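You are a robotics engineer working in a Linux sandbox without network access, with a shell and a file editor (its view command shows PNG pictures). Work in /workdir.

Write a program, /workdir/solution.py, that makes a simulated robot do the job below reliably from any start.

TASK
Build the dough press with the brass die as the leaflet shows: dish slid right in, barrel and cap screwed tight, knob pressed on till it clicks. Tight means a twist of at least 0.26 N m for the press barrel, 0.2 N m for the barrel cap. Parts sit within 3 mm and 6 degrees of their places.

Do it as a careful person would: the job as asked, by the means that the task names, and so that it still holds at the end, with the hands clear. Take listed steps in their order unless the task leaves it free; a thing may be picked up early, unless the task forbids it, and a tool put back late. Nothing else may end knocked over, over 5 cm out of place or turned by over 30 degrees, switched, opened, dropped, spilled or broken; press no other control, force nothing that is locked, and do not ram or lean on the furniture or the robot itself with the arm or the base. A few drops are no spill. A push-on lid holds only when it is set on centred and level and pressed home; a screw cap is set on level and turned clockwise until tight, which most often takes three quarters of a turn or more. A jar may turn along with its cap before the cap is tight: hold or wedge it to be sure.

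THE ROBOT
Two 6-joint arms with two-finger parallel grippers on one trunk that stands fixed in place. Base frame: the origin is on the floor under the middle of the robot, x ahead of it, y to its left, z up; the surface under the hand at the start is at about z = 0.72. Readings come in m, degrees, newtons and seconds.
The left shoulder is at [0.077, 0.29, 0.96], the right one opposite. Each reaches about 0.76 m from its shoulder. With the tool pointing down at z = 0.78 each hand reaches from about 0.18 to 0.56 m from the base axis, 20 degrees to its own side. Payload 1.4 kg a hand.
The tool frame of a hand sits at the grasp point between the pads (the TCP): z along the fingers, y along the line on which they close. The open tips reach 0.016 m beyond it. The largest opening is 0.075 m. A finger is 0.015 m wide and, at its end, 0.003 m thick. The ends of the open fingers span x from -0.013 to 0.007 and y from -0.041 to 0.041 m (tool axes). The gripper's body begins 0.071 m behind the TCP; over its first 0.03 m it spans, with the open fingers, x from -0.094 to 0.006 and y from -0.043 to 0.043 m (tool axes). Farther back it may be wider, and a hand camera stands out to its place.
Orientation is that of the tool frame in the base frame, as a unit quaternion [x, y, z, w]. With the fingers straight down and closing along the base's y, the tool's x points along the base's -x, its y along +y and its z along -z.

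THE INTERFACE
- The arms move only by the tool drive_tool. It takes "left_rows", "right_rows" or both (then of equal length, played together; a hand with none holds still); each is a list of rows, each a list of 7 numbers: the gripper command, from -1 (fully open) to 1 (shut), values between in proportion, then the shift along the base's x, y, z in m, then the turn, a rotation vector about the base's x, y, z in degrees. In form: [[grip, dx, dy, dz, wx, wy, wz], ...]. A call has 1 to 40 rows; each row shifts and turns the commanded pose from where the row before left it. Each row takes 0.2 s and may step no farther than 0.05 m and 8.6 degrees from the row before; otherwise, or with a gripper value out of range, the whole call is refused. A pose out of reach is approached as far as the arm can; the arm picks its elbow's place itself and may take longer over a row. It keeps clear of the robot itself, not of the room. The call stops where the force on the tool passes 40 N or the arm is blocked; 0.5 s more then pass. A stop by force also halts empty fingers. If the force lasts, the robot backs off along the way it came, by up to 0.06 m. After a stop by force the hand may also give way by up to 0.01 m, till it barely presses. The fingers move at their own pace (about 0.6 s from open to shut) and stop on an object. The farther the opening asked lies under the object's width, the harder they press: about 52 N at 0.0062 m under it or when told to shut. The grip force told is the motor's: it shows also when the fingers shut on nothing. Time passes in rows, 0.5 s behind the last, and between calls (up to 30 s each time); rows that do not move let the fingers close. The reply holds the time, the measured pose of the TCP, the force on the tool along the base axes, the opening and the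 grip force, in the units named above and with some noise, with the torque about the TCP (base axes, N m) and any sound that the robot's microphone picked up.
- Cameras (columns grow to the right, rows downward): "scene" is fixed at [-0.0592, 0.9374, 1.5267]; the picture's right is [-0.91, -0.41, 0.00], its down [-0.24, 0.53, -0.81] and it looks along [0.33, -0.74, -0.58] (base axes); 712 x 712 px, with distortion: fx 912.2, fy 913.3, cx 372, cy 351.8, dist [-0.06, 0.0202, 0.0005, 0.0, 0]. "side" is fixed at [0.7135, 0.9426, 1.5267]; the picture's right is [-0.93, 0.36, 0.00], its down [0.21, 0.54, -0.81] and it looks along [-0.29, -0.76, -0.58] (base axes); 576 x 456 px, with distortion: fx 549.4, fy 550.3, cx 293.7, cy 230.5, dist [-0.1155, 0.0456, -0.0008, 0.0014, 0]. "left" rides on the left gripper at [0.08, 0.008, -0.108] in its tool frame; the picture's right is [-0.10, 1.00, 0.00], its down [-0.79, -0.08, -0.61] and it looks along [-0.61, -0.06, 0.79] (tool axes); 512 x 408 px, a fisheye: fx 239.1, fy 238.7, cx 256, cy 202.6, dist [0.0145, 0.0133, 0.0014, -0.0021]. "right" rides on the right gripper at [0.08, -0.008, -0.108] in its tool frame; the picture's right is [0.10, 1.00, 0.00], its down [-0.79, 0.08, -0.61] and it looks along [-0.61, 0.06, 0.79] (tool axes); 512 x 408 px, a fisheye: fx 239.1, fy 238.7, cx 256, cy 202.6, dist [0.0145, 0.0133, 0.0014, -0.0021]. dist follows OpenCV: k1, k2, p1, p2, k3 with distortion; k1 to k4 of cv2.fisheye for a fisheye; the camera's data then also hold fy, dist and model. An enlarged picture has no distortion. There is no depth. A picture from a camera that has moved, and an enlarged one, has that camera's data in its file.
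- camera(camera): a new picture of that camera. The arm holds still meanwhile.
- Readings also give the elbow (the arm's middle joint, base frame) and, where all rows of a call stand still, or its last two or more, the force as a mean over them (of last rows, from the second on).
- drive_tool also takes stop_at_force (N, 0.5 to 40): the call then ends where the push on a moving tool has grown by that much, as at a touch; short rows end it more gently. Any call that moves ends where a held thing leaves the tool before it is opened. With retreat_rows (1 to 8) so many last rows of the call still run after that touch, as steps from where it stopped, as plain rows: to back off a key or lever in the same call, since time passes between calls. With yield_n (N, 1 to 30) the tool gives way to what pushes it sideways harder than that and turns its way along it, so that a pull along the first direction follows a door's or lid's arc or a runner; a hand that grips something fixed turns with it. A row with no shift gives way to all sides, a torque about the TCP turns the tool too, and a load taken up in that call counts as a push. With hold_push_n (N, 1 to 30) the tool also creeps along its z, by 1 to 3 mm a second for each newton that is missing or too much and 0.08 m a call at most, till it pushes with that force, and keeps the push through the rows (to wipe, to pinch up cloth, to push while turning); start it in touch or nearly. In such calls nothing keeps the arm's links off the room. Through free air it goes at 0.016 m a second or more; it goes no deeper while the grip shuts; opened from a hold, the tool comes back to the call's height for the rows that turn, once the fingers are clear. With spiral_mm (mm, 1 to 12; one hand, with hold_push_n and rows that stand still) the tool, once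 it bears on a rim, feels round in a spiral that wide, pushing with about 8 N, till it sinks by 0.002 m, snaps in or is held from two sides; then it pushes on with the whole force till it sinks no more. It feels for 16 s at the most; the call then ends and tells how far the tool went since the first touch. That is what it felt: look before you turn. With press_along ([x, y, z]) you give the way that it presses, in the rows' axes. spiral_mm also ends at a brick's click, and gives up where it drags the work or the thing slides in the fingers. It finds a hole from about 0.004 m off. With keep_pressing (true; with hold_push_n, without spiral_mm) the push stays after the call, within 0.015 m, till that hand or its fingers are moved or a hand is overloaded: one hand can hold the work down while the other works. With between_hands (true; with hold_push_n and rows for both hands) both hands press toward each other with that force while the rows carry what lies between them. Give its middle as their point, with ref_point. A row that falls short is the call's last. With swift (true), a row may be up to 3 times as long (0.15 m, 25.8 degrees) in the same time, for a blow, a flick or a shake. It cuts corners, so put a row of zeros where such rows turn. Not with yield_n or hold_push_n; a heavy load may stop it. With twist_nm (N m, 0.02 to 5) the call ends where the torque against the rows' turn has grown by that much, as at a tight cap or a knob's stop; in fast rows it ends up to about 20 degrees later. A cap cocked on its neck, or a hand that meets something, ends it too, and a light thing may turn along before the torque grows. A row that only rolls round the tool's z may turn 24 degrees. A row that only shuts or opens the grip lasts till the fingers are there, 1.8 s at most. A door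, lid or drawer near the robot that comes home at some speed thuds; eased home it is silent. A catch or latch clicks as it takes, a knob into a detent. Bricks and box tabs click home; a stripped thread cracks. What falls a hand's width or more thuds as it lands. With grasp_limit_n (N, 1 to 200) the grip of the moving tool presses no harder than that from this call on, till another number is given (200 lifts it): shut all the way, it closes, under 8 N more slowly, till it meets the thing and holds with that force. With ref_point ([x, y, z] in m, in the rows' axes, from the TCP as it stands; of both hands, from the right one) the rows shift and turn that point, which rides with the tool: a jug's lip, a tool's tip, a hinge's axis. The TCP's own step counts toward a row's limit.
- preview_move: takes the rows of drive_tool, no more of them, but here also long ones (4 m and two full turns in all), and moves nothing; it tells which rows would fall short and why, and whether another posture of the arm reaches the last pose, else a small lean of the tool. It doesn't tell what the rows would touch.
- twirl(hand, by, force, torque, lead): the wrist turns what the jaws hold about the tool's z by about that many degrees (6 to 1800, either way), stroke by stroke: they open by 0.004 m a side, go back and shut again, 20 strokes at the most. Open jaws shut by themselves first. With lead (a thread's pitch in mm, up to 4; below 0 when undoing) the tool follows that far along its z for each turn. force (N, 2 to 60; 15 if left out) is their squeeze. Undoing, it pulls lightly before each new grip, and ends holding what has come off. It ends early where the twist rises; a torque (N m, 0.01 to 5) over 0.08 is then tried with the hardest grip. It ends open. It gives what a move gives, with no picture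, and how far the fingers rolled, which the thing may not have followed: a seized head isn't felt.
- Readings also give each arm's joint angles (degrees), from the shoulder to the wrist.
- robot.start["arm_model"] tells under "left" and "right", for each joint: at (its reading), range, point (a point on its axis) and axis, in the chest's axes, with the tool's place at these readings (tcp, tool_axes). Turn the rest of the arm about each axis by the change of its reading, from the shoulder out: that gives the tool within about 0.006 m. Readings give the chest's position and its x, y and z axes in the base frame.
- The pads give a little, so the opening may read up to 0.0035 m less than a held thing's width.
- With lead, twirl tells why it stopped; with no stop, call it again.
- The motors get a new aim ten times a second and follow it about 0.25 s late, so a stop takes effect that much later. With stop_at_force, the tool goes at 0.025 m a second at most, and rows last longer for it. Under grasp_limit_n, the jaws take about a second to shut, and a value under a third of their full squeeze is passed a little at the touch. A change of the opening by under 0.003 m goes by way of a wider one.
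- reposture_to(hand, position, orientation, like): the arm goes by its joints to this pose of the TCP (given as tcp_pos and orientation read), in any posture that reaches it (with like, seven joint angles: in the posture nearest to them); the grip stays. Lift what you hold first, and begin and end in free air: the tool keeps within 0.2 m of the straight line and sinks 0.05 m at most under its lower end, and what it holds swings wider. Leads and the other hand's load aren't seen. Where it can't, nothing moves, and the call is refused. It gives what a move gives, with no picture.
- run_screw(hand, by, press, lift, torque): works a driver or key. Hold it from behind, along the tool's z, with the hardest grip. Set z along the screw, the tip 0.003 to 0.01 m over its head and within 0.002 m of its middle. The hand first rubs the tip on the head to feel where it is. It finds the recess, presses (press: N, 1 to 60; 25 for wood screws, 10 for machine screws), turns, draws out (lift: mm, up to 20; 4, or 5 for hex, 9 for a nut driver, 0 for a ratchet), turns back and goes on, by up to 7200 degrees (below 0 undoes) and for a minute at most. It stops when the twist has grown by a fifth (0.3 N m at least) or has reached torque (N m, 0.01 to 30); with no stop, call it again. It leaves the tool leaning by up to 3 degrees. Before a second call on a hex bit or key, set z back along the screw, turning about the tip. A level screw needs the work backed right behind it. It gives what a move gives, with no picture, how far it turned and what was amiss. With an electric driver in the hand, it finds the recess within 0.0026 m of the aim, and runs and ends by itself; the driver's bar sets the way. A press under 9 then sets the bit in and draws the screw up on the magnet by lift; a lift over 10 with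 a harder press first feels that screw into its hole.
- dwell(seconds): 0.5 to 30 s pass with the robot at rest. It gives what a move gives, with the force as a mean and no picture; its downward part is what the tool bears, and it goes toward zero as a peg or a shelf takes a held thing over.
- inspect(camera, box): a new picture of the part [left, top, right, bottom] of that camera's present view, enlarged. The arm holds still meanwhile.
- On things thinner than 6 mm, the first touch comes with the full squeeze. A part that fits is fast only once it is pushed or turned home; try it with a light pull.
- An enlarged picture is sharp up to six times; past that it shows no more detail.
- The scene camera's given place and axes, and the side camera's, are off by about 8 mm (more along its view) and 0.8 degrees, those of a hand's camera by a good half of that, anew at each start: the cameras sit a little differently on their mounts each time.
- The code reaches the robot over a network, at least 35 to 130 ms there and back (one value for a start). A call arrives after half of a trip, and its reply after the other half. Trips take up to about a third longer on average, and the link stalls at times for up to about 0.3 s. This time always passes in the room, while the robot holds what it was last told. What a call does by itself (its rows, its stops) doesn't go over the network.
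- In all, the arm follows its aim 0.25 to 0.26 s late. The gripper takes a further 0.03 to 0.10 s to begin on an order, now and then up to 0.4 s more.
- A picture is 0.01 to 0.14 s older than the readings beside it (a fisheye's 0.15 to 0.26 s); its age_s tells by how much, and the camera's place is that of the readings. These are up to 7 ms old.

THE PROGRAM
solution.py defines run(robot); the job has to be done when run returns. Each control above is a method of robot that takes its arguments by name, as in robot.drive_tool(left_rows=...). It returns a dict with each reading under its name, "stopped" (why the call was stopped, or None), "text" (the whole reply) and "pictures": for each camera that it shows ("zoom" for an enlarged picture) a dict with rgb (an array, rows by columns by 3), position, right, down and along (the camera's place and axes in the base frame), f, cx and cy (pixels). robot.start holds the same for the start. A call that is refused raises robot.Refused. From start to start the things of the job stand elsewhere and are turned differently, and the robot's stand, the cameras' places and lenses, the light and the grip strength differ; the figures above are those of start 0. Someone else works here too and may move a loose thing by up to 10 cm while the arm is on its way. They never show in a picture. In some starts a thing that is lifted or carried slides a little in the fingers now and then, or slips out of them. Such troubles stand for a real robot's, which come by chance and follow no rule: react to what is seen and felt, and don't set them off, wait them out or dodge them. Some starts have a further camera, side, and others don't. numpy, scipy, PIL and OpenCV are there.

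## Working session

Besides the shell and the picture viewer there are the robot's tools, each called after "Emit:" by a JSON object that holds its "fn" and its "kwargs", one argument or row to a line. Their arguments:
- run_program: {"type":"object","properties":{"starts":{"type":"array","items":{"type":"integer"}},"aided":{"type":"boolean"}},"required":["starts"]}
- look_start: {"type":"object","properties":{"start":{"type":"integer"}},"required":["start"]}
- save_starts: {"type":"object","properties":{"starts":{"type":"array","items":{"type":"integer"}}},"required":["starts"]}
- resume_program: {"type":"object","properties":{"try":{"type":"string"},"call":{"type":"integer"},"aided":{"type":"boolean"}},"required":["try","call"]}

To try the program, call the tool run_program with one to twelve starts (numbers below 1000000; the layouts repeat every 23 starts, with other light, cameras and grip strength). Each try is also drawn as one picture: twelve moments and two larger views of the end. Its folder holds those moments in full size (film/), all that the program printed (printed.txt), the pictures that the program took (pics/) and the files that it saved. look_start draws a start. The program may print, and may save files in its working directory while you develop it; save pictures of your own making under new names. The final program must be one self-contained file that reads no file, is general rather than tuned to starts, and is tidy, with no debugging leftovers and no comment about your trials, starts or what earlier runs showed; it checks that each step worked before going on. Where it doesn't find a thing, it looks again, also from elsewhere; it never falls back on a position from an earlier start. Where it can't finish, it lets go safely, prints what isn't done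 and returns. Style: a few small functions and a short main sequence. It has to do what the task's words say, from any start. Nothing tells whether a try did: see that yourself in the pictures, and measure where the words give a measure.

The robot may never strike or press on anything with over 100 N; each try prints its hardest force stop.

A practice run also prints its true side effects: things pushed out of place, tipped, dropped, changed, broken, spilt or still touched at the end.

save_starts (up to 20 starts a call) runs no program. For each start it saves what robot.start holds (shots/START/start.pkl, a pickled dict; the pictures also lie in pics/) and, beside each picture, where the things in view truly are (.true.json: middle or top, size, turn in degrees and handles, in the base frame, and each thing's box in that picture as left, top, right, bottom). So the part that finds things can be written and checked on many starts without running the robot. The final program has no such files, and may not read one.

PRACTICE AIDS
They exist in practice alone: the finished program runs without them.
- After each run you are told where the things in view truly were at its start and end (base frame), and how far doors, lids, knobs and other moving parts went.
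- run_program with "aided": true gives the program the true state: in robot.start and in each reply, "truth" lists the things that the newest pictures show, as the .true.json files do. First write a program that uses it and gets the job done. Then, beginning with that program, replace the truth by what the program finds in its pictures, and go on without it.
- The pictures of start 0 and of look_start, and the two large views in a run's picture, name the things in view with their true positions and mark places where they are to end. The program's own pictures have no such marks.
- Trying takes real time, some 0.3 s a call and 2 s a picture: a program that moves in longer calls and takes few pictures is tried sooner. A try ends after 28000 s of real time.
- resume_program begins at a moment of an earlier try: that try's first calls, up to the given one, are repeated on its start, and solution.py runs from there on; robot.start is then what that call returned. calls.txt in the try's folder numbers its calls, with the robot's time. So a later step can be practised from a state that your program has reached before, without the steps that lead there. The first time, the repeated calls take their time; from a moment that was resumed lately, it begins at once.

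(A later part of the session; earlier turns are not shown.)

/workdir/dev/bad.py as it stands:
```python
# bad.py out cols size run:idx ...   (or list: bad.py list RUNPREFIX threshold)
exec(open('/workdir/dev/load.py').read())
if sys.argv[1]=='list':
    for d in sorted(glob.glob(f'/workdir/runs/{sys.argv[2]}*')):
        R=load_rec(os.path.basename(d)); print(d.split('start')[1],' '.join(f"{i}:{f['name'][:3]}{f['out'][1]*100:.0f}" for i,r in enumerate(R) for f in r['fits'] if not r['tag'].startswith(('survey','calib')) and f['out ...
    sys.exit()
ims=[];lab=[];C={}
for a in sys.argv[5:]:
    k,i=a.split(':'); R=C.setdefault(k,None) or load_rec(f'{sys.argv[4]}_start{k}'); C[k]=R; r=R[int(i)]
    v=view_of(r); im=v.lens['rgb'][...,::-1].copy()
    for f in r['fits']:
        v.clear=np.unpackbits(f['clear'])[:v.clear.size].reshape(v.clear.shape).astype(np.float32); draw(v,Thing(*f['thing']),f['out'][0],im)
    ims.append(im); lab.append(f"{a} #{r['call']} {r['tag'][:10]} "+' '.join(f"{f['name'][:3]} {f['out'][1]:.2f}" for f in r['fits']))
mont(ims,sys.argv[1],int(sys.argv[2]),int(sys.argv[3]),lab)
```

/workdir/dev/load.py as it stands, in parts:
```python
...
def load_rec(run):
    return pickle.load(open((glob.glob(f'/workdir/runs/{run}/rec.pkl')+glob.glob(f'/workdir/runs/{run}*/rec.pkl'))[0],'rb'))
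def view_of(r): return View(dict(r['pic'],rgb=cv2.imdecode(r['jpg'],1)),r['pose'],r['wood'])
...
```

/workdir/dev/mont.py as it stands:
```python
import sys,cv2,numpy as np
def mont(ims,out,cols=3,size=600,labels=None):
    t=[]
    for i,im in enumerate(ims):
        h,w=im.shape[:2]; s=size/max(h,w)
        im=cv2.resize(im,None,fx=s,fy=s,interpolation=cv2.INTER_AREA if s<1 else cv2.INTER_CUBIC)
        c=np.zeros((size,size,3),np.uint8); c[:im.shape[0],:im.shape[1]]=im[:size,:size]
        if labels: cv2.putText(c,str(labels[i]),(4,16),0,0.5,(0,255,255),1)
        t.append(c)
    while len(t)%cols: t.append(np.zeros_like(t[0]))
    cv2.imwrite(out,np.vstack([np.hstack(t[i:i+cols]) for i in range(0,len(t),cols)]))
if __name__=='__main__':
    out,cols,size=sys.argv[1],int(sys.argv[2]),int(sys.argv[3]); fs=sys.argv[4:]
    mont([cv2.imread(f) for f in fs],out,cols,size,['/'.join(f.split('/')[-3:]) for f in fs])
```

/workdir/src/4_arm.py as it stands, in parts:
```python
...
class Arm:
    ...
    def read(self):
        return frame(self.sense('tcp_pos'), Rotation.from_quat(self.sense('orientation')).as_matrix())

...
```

View /tmp/a.png

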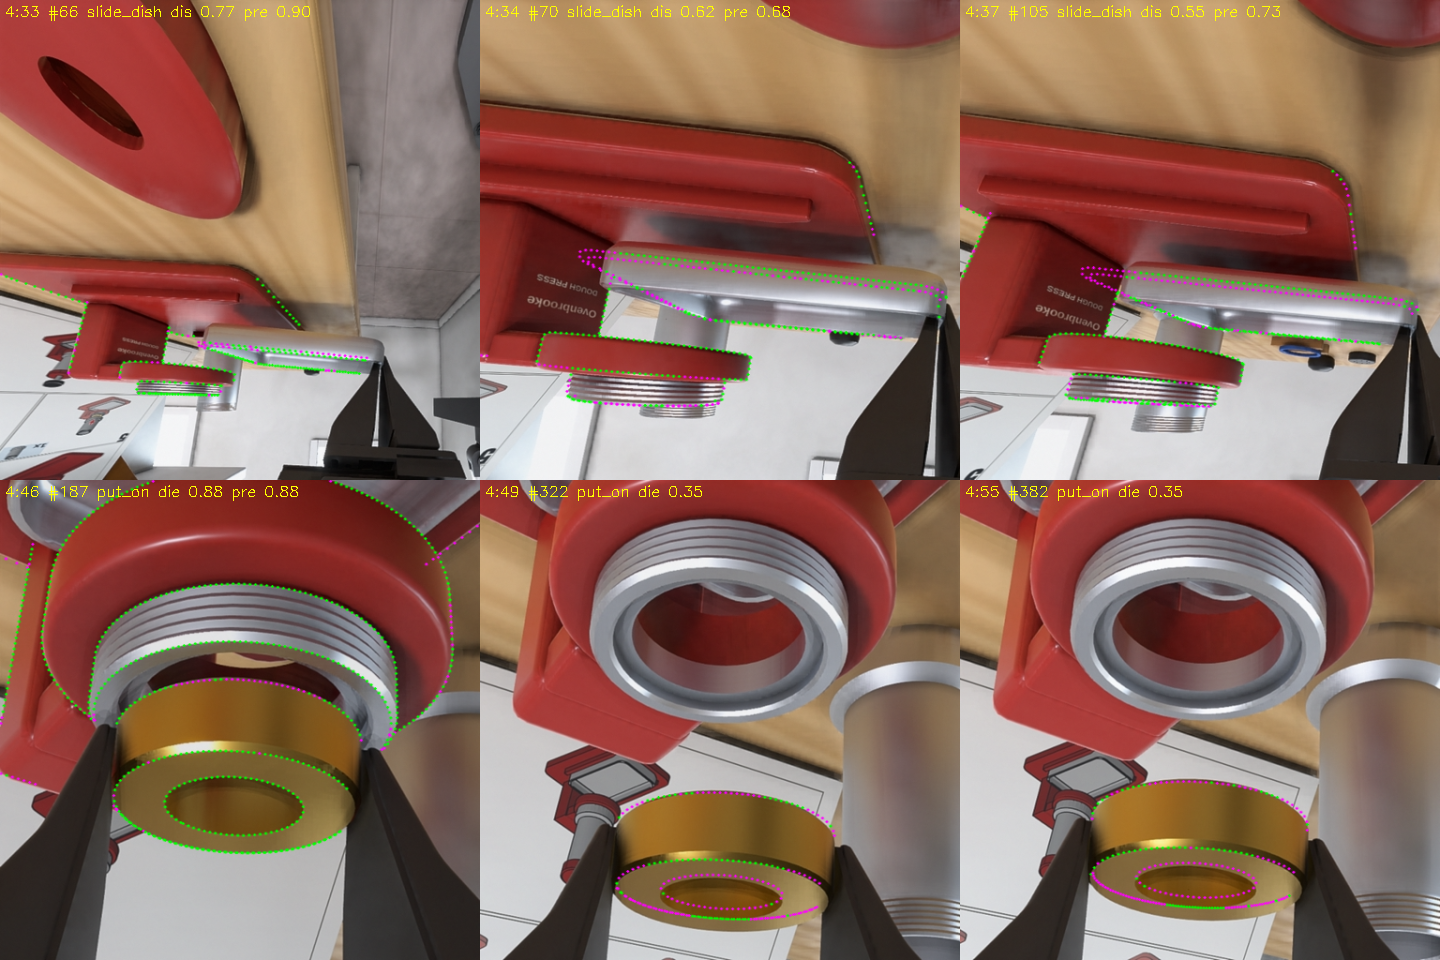

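```bash
cd /workdir && python3 dev/sq.py 016_start5 "CHECKPOINT prep" 120 | cut -c1-230
```

```text
CHECKPOINT prep call 56
== plan_dish; cost dish 0.0; -> ('right', array([0.02, -0.06, 0.03]), (0, -0.09, 0.02))
== take dish
pic 38 dish 0.65 moved [-1.6 -2.5 0.7 0 0 -0.3] err [2.1 -2.8 0.7]
pic 39 dish 0.53 moved [0 0.3 0.1 -0.1 -0.1 0.5] err [2 -2.5 0.8]
== slide_dish (0, -0.09, 0.02)
pic 40 dish 0.56 moved [-0.6 -2.1 -1 -2.9 0.5 0.4] err [0 -2 6.3]
pic 40 press 0.72 moved [0.6 1.7 0.2 0.2 0.2 0.2]
pic 41 dish 0.48 moved [-0.6 -0.1 -1.3 -3.7 -0.2 2.1] err [-1 -3.7 3.8]
pic 41 press 0.78 moved [0 -1.5 0.6 0 0.2 -0.3]; L6.9
pic 42 dish 0.43 moved [0.9 0.3 0.1 0.1 0.5 1] err [0.2 0.2 1.7]
TROUBLE the dish does not sit in the fingers as it should
== clear_hands
== set_down; L18.2
== let_go
== plan_dish; cost dish 0.0; -> ('right', array([0.02, -0.06, 0.03]), (0, -0.09, 0.02))
== take dish
pic 43 dish 0.41 moved [-5.6 7 -1.3 -0.1 0.1 -2.3] err [-3.3 5.4 15.3]
TROUBLE the dish is not where it was
== clear_hands
== search_press dish
pic 44 dish 0.34 moved [-1 -2.2 -0.2 0 -1.3 -0.5] err [-8.5 262 11.8]
== survey ['dish']
pic 46 dish 0.20 moved [31.3 -6.1 2 0.1 0.1 4.4] err [151.4 384.6 1.2]
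pic 46 dish 0.24 moved [-5.8 -10.8 -0.9 0.3 -0.1 -3] err [114.2 379.9 -1.7]
pic 46 dish 0.15 moved [5.3 -12.5 1 0 0.1 1] err [125.4 378.2 0.3]
pic 46 dish 0.17 moved [-7.9 -9.7 -1 0 0.1 -4] err [112.2 381 -1.7]
pic 46 dish 0.11 moved [-9 -21.6 0.4 0.1 0 -3] err [111.1 369.1 -0.4]
pic 46 dish 0.09 moved [0.2 -12.4 0.6 0 0 -6.9] err [120.3 378.3 -0.2]
pic 46 dish 0.17 moved [4.5 16.3 -0.2 0 0 4.3] err [124.6 407 -1]
pic 46 dish 0.07 moved [-4.8 5.2 -1.1 0 0 1.9] err [115.3 395.9 -1.9]
pic 46 dish 0.10 moved [7 -1.6 1 0 0 1.1] err [127.1 389.1 0.2]
pic 46 dish 0.19 moved [14.5 -9.1 1.2 0.2 0.1 5] err [134.6 381.6 0.5]
pic 46 dish 0.25 moved [10.1 -7.3 0.4 0.2 0.3 2.1] err [130.2 383.4 -0.3]
pic 46 dish 0.15 moved [21.4 -7.3 2.7 -0.1 0 7.5] err [141.5 383.4 1.9]
pic 47 dish 0.23 moved [-15.8 5.6 -1 0 0 -1.4] err [-120.7 564.3 -1.8]
pic 47 dish 0.17 moved [-2.1 -1.4 -0.3 0 0 -2] err [-107.1 557.3 -1.1]
pic 47 dish 0.18 moved [-15.6 -8.5 -1.5 0 0.1 -1.6] err [-120.5 550.2 -2.3]
pic 47 dish 0.19 moved [-10 -16.9 -0.8 0 0 1.5] err [-115 541.8 -1.6]
pic 47 dish 0.21 moved [-6.9 -19.2 -0.6 0 0 6.9] err [-111.9 539.5 -1.4]
pic 47 dish 0.20 moved [-5.8 -14 0.5 0 0 -7.2] err [-110.7 544.7 -0.3]
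pic 47 dish 0.18 moved [-2.2 -20.8 -1.1 0 0 -2.9] err [-107.1 537.9 -1.9]
pic 47 dish 0.13 moved [0.4 0.1 0.1 0 0 1.1] err [-104.5 558.8 -0.7]
pic 47 dish 0.14 moved [-44 -7.8 -2.2 0 0.1 -1.5] err [-148.9 550.9 -3]
pic 47 dish 0.21 moved [7.9 -21.6 1.2 0 0 -4.1] err [-97 537.1 0.5]
pic 47 dish 0.21 moved [6.8 -31.4 0.7 0 0 0.6] err [-98.2 527.3 -0.1]
pic 47 dish 0.20 moved [1.6 -2.7 0.3 0 0 -0.1] err [-103.4 556 -0.5]
== survey ['dish']
pic 49 dish 0.18 moved [5.4 -18.3 1.5 0 0 4.3] err [-101.6 541.4 0.7]
pic 49 dish 0.19 moved [-20.1 3.1 -0.9 0 0 -2.8] err [-127 562.8 -1.7]
pic 49 dish 0.16 moved [-21.7 3 -2.1 0 0 -5.1] err [-128.7 562.7 -2.8]
pic 49 dish 0.15 moved [-13.5 -12.7 -1.8 0.1 0.1 0.8] err [-120.4 547 -2.6]
pic 49 dish 0.18 moved [-8.5 -17.5 -0.4 0 0 5.9] err [-115.5 542.2 -1.2]
pic 49 dish 0.19 moved [-3.2 -18.9 -0.5 0 0 4.8] err [-110.1 540.8 -1.3]
pic 49 dish 0.17 moved [-0.4 -18 2.4 0 -0.3 0.2] err [-107.4 541.7 1.6]
pic 49 dish 0.20 moved [3.7 -16.8 0.2 0 0 -2.8] err [-103.2 542.9 -0.6]
pic 49 dish 0.20 moved [10.1 -14.9 1.1 0 0 -1.2] err [-96.9 544.8 0.3]
pic 49 dish 0.18 moved [4 -31.3 2.7 0 -0.1 5.7] err [-103 528.4 1.9]
pic 49 dish 0.21 moved [4.5 -28.9 1.9 0 0 2.5] err [-102.4 530.8 1.1]
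pic 49 dish 0.20 moved [18.3 3 1.2 0 0 1.8] err [-88.6 562.7 0.4]
pic 50 dish 0.20 moved [-25.9 -1.2 -0.6 0 0 0.6] err [-228.8 588.5 -1.4]
pic 50 dish 0.22 moved [-26 -0.3 -0.3 0 0 -14.4] err [-228.9 589.4 -1.1]
pic 50 dish 0.09 moved [0.2 -1.3 0.2 0 0 0.5] err [-202.7 588.4 -0.6]
pic 50 dish 0.12 moved [3.2 3.4 0 0 0 -2.4] err [-199.7 593.1 -0.8]
pic 50 dish 0.14 moved [-2.8 -4.1 -0.2 0 0 0.1] err [-205.7 585.6 -1]
pic 50 dish 0.09 moved [-1.4 -0.8 -0.3 0 0 0.7] err [-204.3 588.9 -1.1]
pic 50 dish 0.10 moved [-0.1 -1.9 0 0 0 2.5] err [-203 587.8 -0.8]
pic 50 dish 0.09 moved [-0.2 -0.7 -0.5 0 0 -1.3] err [-203.1 589 -1.3]
pic 50 dish 0.10 moved [-1.4 1 0.3 0 0 -0.8] err [-204.3 590.7 -0.4]
pic 50 dish 0.13 moved [0 -0.5 -0.5 0 0 0.2] err [-202.9 589.2 -1.2]
pic 50 dish 0.10 moved [-0.2 -0.8 0.1 0 0 0.2] err [-203.1 588.9 -0.7]
pic 50 dish 0.07 moved [-6.6 0.1 -0.5 0 0 -4.7] err [-209.5 589.8 -1.3]
== survey ['dish']
pic 52 dish 0.17 moved [-19.8 5.5 -1.8 0 -0.1 -3.3] err [-19.7 5.2 -2.6]
pic 52 dish 0.34 moved [-30.4 9.5 -2.8 0.1 0 13.3] err [-30.3 9.2 -3.6]
pic 52 dish 0.43 moved [30.2 -10.2 3.1 0.2 0 -1.6] err [30.3 -10.5 2.3]
pic 52 dish 0.22 moved [0.3 -11.6 0.9 0 -0.1 7.8] err [0.3 -11.9 0.1]
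pic 52 dish 0.23 moved [2 -0.8 -1 0 0.2 4.5] err [2.1 -1.1 -1.8]
pic 52 dish 0.25 moved [1.5 7.1 -1 0 0.1 -2.1] err [1.6 6.8 -1.8]
pic 52 dish 0.29 moved [-3.6 6.1 -1.3 0 0.1 16.4] err [-3.5 5.8 -2.1]
pic 52 dish 0.80 moved [3.1 -0.6 -2.6 -0.2 0.2 13.3] err [3.2 -0.9 -3.4]
pic 52 dish 0.80 moved [3.1 -0.6 -2.6 -0.2 0.2 -1.7] err [3.2 -0.9 -3.4]
pic 52 dish 0.80 moved [3.1 -0.6 -2.6 -0.2 0.2 -16.7] err [3.2 -0.9 -3.4]
pic 52 dish 0.24 moved [10 -4.6 0.2 -0.1 0.1 -5.8] err [10.1 -4.9 -0.6]
pic 52 dish 0.23 moved [3.5 0.3 0.3 0 -0.1 2] err [3.6 0 -0.5]
== plan_dish; cost dish 0.1; -> ('right', array([0.02, -0.06, 0.03]), (0, -0.09, 0.02))
== take dish
pic 53 dish 0.67 moved [-1 -2.3 0.9 -0.1 0.1 -0.2] err [2.2 -3.2 0.1]
pic 54 dish 0.53 moved [0.4 0.9 0 -0.1 -0.1 0.6] err [2.6 -2.3 0.2]
== slide_dish (0, -0.09, 0.02)
pic 55 dish 0.65 moved [-0.9 -1.2 0.2 -0.8 -0.6 -0.6] err [-2.5 -0.8 2.7]
pic 55 press 0.72 moved [-0.4 1.8 -0.6 0.1 0.2 0.4]
pic 56 dish 0.52 moved [1.9 2 -1 0.7 0.3 0.3] err [0.1 -1 1.8]
pic 56 press 0.62 moved [1.2 -1.9 -0.1 -0.7 0.6 -0.1]; L6.5
pic 57 dish 0.51 moved [0.2 -0.2 0.4 0 0.3 0.5] err [-1.3 1.4 1.7]
pic 57 press 0.77 moved [-1.2 1.4 0.7 0.1 0.1 -0.1]; L-0.6 |sta [489,-97,762] y-91 t0 |dis [475,-97,741] y89 t0
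== let_go
== check_home dish
pic 58 dish 0.63 moved [-0.7 -1.5 -0.6 -0.3 -0.3 0.1] err [0.8 -1.3 -0.6] |sta [489,-97,762] y-91 t0 |dis [475,-97,741] y89 t0
CHECKPOINT dish call 168
== plan_round die; cost die 2.4; -> ['right', 'lean 20 yaw 33', (-7.85)]
== take die
pic 59 die 0.94 moved [3.9 -1 1.8 0.1 -0.1 0] err [-1.9 -0.6 1]
pic 60 die 0.96 moved [0.9 -1.2 0.3 0.2 0 0] err [-1 -1.8 1.3]
== put_on
pic 61 die 0.95 moved [0.7 0.2 0.2 0.2 -0.2 0] err [-0.5 -1.7 1]
pic 61 press 0.83 moved [0.1 -1.8 0.3 0.1 0 -0.3]
pic 62 die 0.96 moved [0 -0.1 -0.1 -0.1 0 0] err [-0.4 -0.1 0.8]
pic 62 press 0.90 moved [0.2 0.3 0.3 0.1 -0.2 0]; L83.2 |sta [489,-97,762] y-91 t0 |die [495,-97,812] y-75 t0 |die [495,-97,812] y-75 t0
CHECKPOINT dieon call 197
== let_go
== check_home die
pic 64 die 0.82 moved [-1.2 -0.4 0.2 0 0 0] err [-1.2 -0.5 0.2] |sta [489,-97,762] y-91 t0 |die [494,-97,808] y-74 t0
CHECKPOINT die call 200
== plan_round gasket; cost gasket 1.3; -> ['right', 'lean 20 yaw 52', (-26.71)]
== take gasket
pic 65 gasket 0.84 moved [0.1 2.7 13.7 0 0.3 0] err [-2.1 1.4 0.4]
pic 66 gasket 0.90 moved [-0.1 0.2 0.3 0.1 0.2 0] err [-2.2 1.6 0.8]
== put_on
pic 67 gasket 0.91 moved [0.6 0.8 0.1 0.1 -0.3 0] err [0.9 -0.2 0.1]
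```

```bash
cd /workdir && python3 dev/sq.py 016_start5 "pic 67 gasket" 400 | grep -v "^pic.* 0\.[0-3][0-9] moved" | cut -c1-250 | head -70; grep -n MOVED runs/016_start5/log.txt | cut -c1-150 | head -20
```

```text
pic 67 gasket 0.91 moved [0.6 0.8 0.1 0.1 -0.3 0] err [0.9 -0.2 0.1]
pic 67 press 0.81 moved [-0.3 -1 -0.3 0.1 0.1 -0.2]
pic 68 gasket 0.89 moved [-0.1 -0.1 0.1 0 0 0] err [0.5 1.4 0]
pic 68 press 0.89 moved [0 0.8 0 0.2 -0.2 0.1]; L88.6; L88.4; L89.6; L89.1; L89.2; L89.8; L88.6; L89.4; L88.6; L89.3; L90.6; L90.0; L89.4; L89.3
TROUBLE the gasket does not go into its place
== clear_hands
== set_down; L14.8
== let_go
== plan_round gasket; cost gasket 1.3; -> ['right', 'lean 20 yaw 52', (-26.91)]
== take gasket
pic 69 gasket 0.78 moved [2.2 -8 -1.2 0 0.3 0] err [-0.6 0.2 0.7]
pic 70 gasket 0.90 moved [-0.3 0.8 0.2 0 0.3 0] err [-0.9 1 0.9]
== put_on
pic 71 gasket 0.90 moved [1.2 1.2 2.4 0.3 -0.2 0] err [1 -0.7 0.2]
pic 71 press 0.74 moved [-0.1 -0.7 -0.1 0.2 0.2 2.6]
pic 72 gasket 0.91 moved [-0.1 -0.1 0.1 0 0 0] err [0.1 1.1 -0.5]
pic 72 press 0.90 moved [-0.3 0.8 0.1 0 -0.3 -2.6]; L88.3; L88.3; L88.4; L89.6; L89.7; L88.8; L92.0; L92.4; L94.0; L88.5; L89.6; L90.4; L93.3; L90.7
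TROUBLE the gasket does not go into its place
== clear_hands
== set_down; L16.4
== let_go
== plan_round gasket; cost gasket 1.3; -> ['right', 'lean 20 yaw 51', (-26.22)]
== take gasket
pic 73 gasket 0.83 moved [-2.1 -1.5 -1.6 -0.1 0.2 0] err [-1 -0.2 0.9]
pic 74 gasket 0.89 moved [0 0.8 0.3 0.2 0.2 0] err [-1 0.6 1.2]
== put_on
pic 75 gasket 0.88 moved [-0.2 -0.5 0.1 0.3 -0.1 0] err [1.2 -0.9 0.5]
pic 75 press 0.80 moved [0.3 -0.9 0.1 0.2 0.1 -0.1]
pic 76 gasket 0.91 moved [0 0 0 -0.1 0.1 0] err [0.8 1 -0.5]
pic 76 press 0.90 moved [0.3 0.1 -0.1 0 -0.2 0]; L90.7; L87.4 |sta [489,-97,762] y-91 t0 |gas [493,-98,810] y-151 t5 |gas [493,-98,810] y-151 t5
CHECKPOINT gasketon call 511
== let_go
== check_home gasket
pic 78 gasket 0.90 moved [-1.3 0 -0.5 0.1 0 0] err [-0.3 1.9 -0.5] |sta [489,-97,762] y-91 t0 |gas [493,-99,807] y-151 t0
CHECKPOINT gasket call 514
== plan_round barrel; cost barrel 0.8; -> ['right', 'lean 25 yaw 37', (-11.80)]
== take barrel
pic 79 barrel 0.84 moved [2.7 0 1 -0.3 0.6 0] err [-0.8 2.2 0]
pic 80 barrel 0.90 moved [0 0 1.1 -0.2 0.5 0] err [-0.8 2.2 1.1]
== put_on
pic 81 barrel 0.97 moved [1 0.7 0.2 0.1 0 0] err [0 0.8 -0.2]
pic 81 press 0.74 moved [0.2 0.4 -0.1 0.2 -0.1 0]
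pic 82 barrel 0.96 moved [0 0 0 0 0 0] err [0 -0.6 -0.2]
pic 82 press 0.69 moved [0.1 -0.4 -0.1 0.1 0 0]; L81.9 |sta [489,-97,762] y-91 t0 |bar [494,-98,856] y35 t0 |bar [494,-98,856] y35 t0
CHECKPOINT barrelon call 548
== screw barrel
== plan_strokes barrel; cost barrel 2.4; -> [20, (75.12), (-24.87)]
#612 r n23 {twist_nm: 0.25} p [491,-104,850] F [-1.2,-0.1,-0.5] T [-0.2,-0.16,-0.07] gap 46.1 44.6 STOP row 9 (right hand): the torque grew by the amount asked; row 9 (right hand): th |sta [489,-97,762] y-91 t0 |bar [494,-98,850] y26 t0
== let_go
== check_home barrel
pic 84 barrel 0.87 moved [-1.6 0 0.2 -0.1 0.3 0] err [-1.6 1 0.2] |sta [489,-97,762] y-91 t0 |bar [494,-98,850] y26 t0
CHECKPOINT barrel call 619
== plan_round plunger; cost plunger 1.4; -> ['right', 'lean 35 yaw 7', (17.68)]
== take plunger
pic 85 plunger 0.85 moved [5.2 -1.1 1.3 0 -0.3 0] err [2.9 0.2 0.4]
pic 86 plunger 0.87 moved [-0.8 1.9 -0.2 0.1 -0.3 0] err [2.2 2.1 0.2]
== put_on
TROUBLE the plunger does not sit in the fingers as it should
== clear_hands
== set_down; L0.8
== let_go
== plan_round plunger; cost plunger 1.4; -> ['right', 'lean 35 yaw -10', (17.59)]
== take plunger
pic 88 plunger 0.86 moved [0.5 -0.6 0.1 0.1 -0.3 0] err [1.7 2.4 -0.1]
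pic 89 plunger 0.86 moved [-0.2 -1 0 0 -0.3 0] err [1.5 1.4 -0.1]
== put_on
TROUBLE the plunger does not sit in the fingers as it should
== clear_hands
== set_down
TROUBLE the plunger is not between the fingers
662:   MOVED die [0.493, -0.098, 0.808] -72.0 @ 319 -> [0.493, -0.098, 0.809] -72.0 tilt 4 @ 320
702:   MOVED gasket [0.389, 0.118, 0.734] -124.0 @ 339 -> [0.387, 0.115, 0.734] -130.0 tilt 0 @ 340
703:   MOVED rest [0.386, 0.12, 0.726] -128.0 @ 339 -> [0.384, 0.117, 0.726] -134.0 tilt 0 @ 340
723:   MOVED rest [0.384, 0.117, 0.726] -134.0 @ 354 -> [0.382, 0.119, 0.726] -131.0 tilt 0 @ 355
888:   MOVED die [0.493, -0.098, 0.808] -69.0 @ 456 -> [0.493, -0.098, 0.809] -69.0 tilt 4 @ 457
890:   MOVED die [0.493, -0.098, 0.809] -69.0 @ 457 -> [0.493, -0.098, 0.808] -69.0 tilt 0 @ 458
921:   MOVED rest [0.382, 0.119, 0.727] -131.0 @ 472 -> [0.382, 0.119, 0.729] -131.0 tilt 9 @ 473
924:   MOVED rest [0.382, 0.119, 0.729] -131.0 @ 473 -> [0.381, 0.118, 0.726] -131.0 tilt 0 @ 474
```

```bash
cd /workdir && python3 dev/sq.py 016_start5 "pic 68 press" 22 -v | cut -c1-130; python3 dev/sq.py 016_start5 "pic 76 press" 22 -v | cut -c1-130; python3 dev/bad.py /tmp/a.png 3 480 016 5:66 5:68 5:77 5:41 5:42 5:87
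```

```text
pic 68 press 0.89 moved [0 0.8 0 0.2 -0.2 0.1]
#224 r n3 p [492,-103,826] F [-0.6,0.3,0.1] T [-0.01,-0.01,0.02] gap 49.4 16.3
#225 r n3 p [490,-103,824] F [0.1,-1.2,-0.1] T [0.02,0.0,0.04] gap 49.4 16.3
#226 r n3 p [492,-102,825] F [-2.4,-1.2,-0.4] T [0.01,0.02,-0.02] gap 49.4 16.6 h97.7[0.1 0]
#227 r n3 p [491,-102,823] F [0.1,0.6,-0.5] T [0.02,0.02,0.01] gap 49.4 16.5 h95.8[-0.3 0.4]
#228 r n4 p [493,-102,821] F [0.0,0.6,1.1] T [0.0,0.05,0.02] gap 49.4 16.1 h93.9[1.5 0.7]
#229 r n4 p [492,-103,817] F [-1.2,-0.4,-0.1] T [0.01,-0.02,-0.04] gap 49.4 16.5 h89.1[0 -0.4]
#230 r n3 p [492,-102,817] F [-3.1,-2.0,1.5] T [0.04,-0.04,0.03] gap 49.2 16.5 h89.0[-0.2 0.4]
#231 r n4 p [492,-102,816] F [-2.0,-1.4,3.6] T [0.05,0.06,0.03] gap 49.2 17.1 h88.6[0.1 0]
#232 r n4 p [492,-102,818] F [-1.9,-1.0,0.2] T [0.04,-0.01,-0.01] gap 48.9 15.9; L88.6
#233 r n3 p [493,-102,819] F [-0.8,-1.3,-0.6] T [0.01,-0.04,0.05] gap 48.9 16.1
#234 r n3 p [493,-102,819] F [-0.2,-0.1,-0.7] T [0.01,-0.05,0.01] gap 48.9 16.3
#235 r n3 p [491,-103,817] F [2.0,0.5,0.5] T [0.0,0.04,0.0] gap 48.9 16.9
#236 r n3 p [491,-103,817] F [0.6,0.3,0.0] T [0.02,-0.03,0.01] gap 48.9 16.7 h88.9[-0.8 -0.5]
#237 r n3 p [491,-103,816] F [1.2,-0.8,1.1] T [0.01,0.0,-0.01] gap 49.3 16.1 h88.7[-0.7 -0.6]
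#238 r n4 p [491,-103,816] F [0.3,-0.1,3.3] T [0.01,0.03,0.04] gap 49.3 16.2 h88.4[-1 -0.1]
#239 r n3 p [491,-103,816] F [0.1,-0.1,1.0] T [-0.01,0.02,0.03] gap 49.3 16.9; L88.4
#240 r n3 p [491,-103,816] F [1.6,0.4,-0.4] T [0.0,0.04,-0.03] gap 49.3 16.6
#241 r n3 p [491,-103,818] F [-1.0,-0.7,0.1] T [-0.03,-0.02,0.0] gap 49.1 16.2
#242 r n3 p [491,-103,818] F [-1.0,-0.4,-0.5] T [-0.01,-0.01,0.02] gap 49.1 16.2
#243 r n3 p [491,-103,818] F [1.6,0.7,-1.1] T [0.01,0.03,0.01] gap 49.1 16.6 h90.6[-0.2 0.1]
#244 r n3 p [490,-102,818] F [-5.1,-3.3,-0.2] T [0.03,-0.01,0.04] gap 49.1 17.0 h90.3[-0.4 0.6]
pic 76 press 0.90 moved [0.3 0.1 -0.1 0 -0.2 0]
#497 r n3 p [494,-102,830] F [-0.9,-0.8,0.2] T [0.02,0.04,0.01] gap 48.8 16.7 h98.2[-0.2 0.1]
#498 r n3 p [495,-103,827] F [-1.2,-0.4,0.2] T [-0.04,0.0,0.01] gap 48.8 16.5 h96.1[0.7 -0.9]
#499 r n4 p [495,-102,822] F [-1.2,-0.4,1.3] T [-0.02,-0.04,-0.02] gap 48.8 16.1 h91.1[1 -0.3]
#500 r n3 p [494,-101,822] F [0.0,-0.2,0.5] T [-0.02,-0.01,-0.01] gap 48.8 16.3 h91.1[0.6 0.7]
#501 r n4 p [494,-101,822] F [-1.0,0.3,1.2] T [-0.04,0.01,-0.01] gap 48.8 16.8 h90.7[0.4 0.9]
#502 r n3 p [494,-101,822] F [-1.7,-1.6,-0.7] T [-0.01,-0.03,0.0] gap 48.8 16.1; L90.7
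#503 r n3 p [494,-102,822] F [0.4,0.2,0.3] T [0.0,-0.01,0.0] gap 48.8 15.8
#504 r n3 p [494,-103,823] F [0.0,0.9,0.0] T [-0.02,0.0,-0.02] gap 48.8 16.0
#505 r n3 p [494,-103,823] F [0.0,0.2,0.6] T [0.05,-0.02,-0.03] gap 48.8 16.0
#506 r n3 p [493,-102,824] F [-0.3,-0.4,-0.8] T [0.05,-0.06,0.05] gap 48.8 16.2 h92.2[-1 0.3]
#507 r n3 p [494,-102,823] F [0.3,0.5,-1.4] T [0.0,0.01,0.01] gap 48.8 16.2 h91.8[0 -0.1]
#508 r n4 p [493,-102,819] F [0.1,-0.1,1.4] T [-0.02,0.0,0.02] gap 48.8 15.8 h87.4[-0.6 -0.1]
#509 r n4 p [494,-102,819] F [-0.4,1.2,1.5] T [0.02,0.02,-0.03] gap 48.8 15.7 h87.4[0.2 -0.2]
#510 r n3 p [493,-103,819] F [-2.0,-0.3,0.0] T [0.03,-0.01,0.0] gap 48.8 16.5; L87.4 |sta [489,-97,762] y-91 t0 |gas [493,-98,810]
CHECKPOINT gasketon call 511
== let_go
#512 r n2 p [494,-103,820] F [-0.4,-0.4,0.5] T [0.01,0.0,-0.02] gap 62.9 0.0
#513 r n9 p [486,-105,863] F [-0.1,0.0,-0.9] T [0.04,-0.04,-0.01] gap 62.9 0.2
== check_home gasket
pic 78 gasket 0.90 moved [-1.3 0 -0.5 0.1 0 0] err [-0.3 1.9 -0.5] |sta [489,-97,762] y-91 t0 |gas [493,-99,807] y-151 t0
CHECKPOINT gasket call 514
```

View /tmp/a.png

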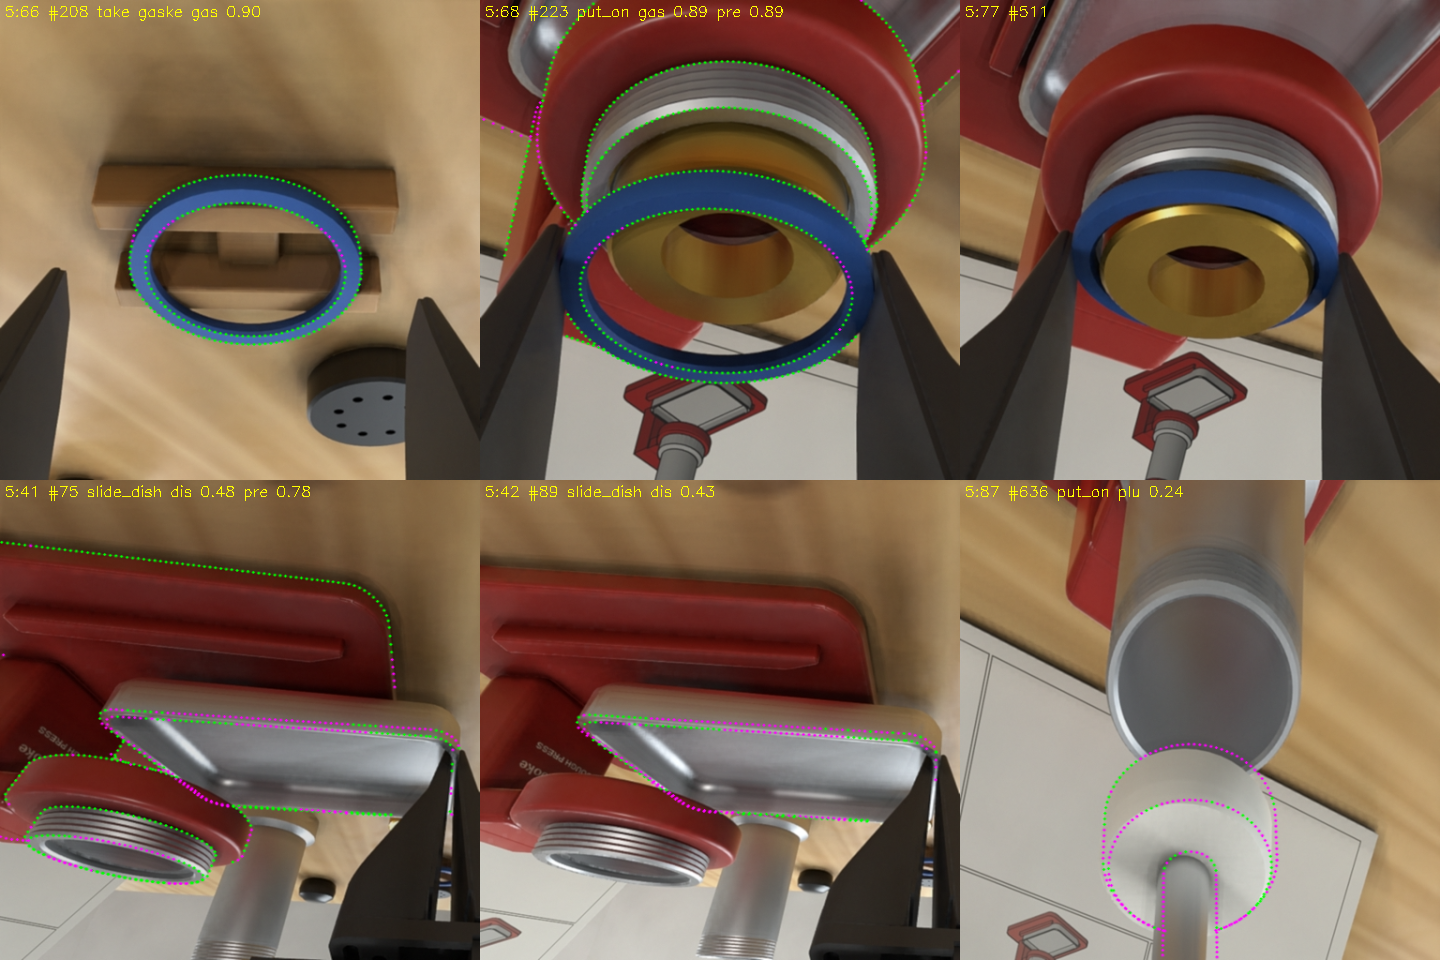

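```bash
cd /workdir && cp -r src src_016 && cat > dev/t.py <<'EOF'
exec(open('/workdir/dev/load.py').read())
import collections,time
R=load_rec('016_start5')
print(collections.Counter(cv2.imdecode(r['jpg'],1).shape for r in R))
for i in (38,41,66,68,87):
    r=R[i]; f=r['fits'][0]; d=norm(f['guess'][:3,3]-r['pose'][:3,3]); print(i,r['pic']['f'],d,r['pic']['f']/d/1e3,list(r['pic']))
ims=[view_of(R[i]).lens['rgb'][...,::-1] for i in (38,39,41,58)]
mont(ims,'/tmp/a.png',2,720,['']*4)
EOF
python3 dev/t.py
```

```text
Counter({(512, 512, 3): 97, (408, 512, 3): 8})
38 390.1 0.21806730402334756 1.7888972477883875 ['position', 'right', 'down', 'along', 'f', 'cx', 'cy', 'age_s']
41 385.8 0.17555292503886147 2.197627865867783 ['position', 'right', 'down', 'along', 'f', 'cx', 'cy', 'age_s']
66 763.4 0.16019143817730502 4.765548076015426 ['position', 'right', 'down', 'along', 'f', 'cx', 'cy', 'age_s']
68 971.2 0.14876947267536722 6.528221029049923 ['position', 'right', 'down', 'along', 'f', 'cx', 'cy', 'age_s']
87 815.1 0.21247234036512339 3.836264045471944 ['position', 'right', 'down', 'along', 'f', 'cx', 'cy', 'age_s']
```

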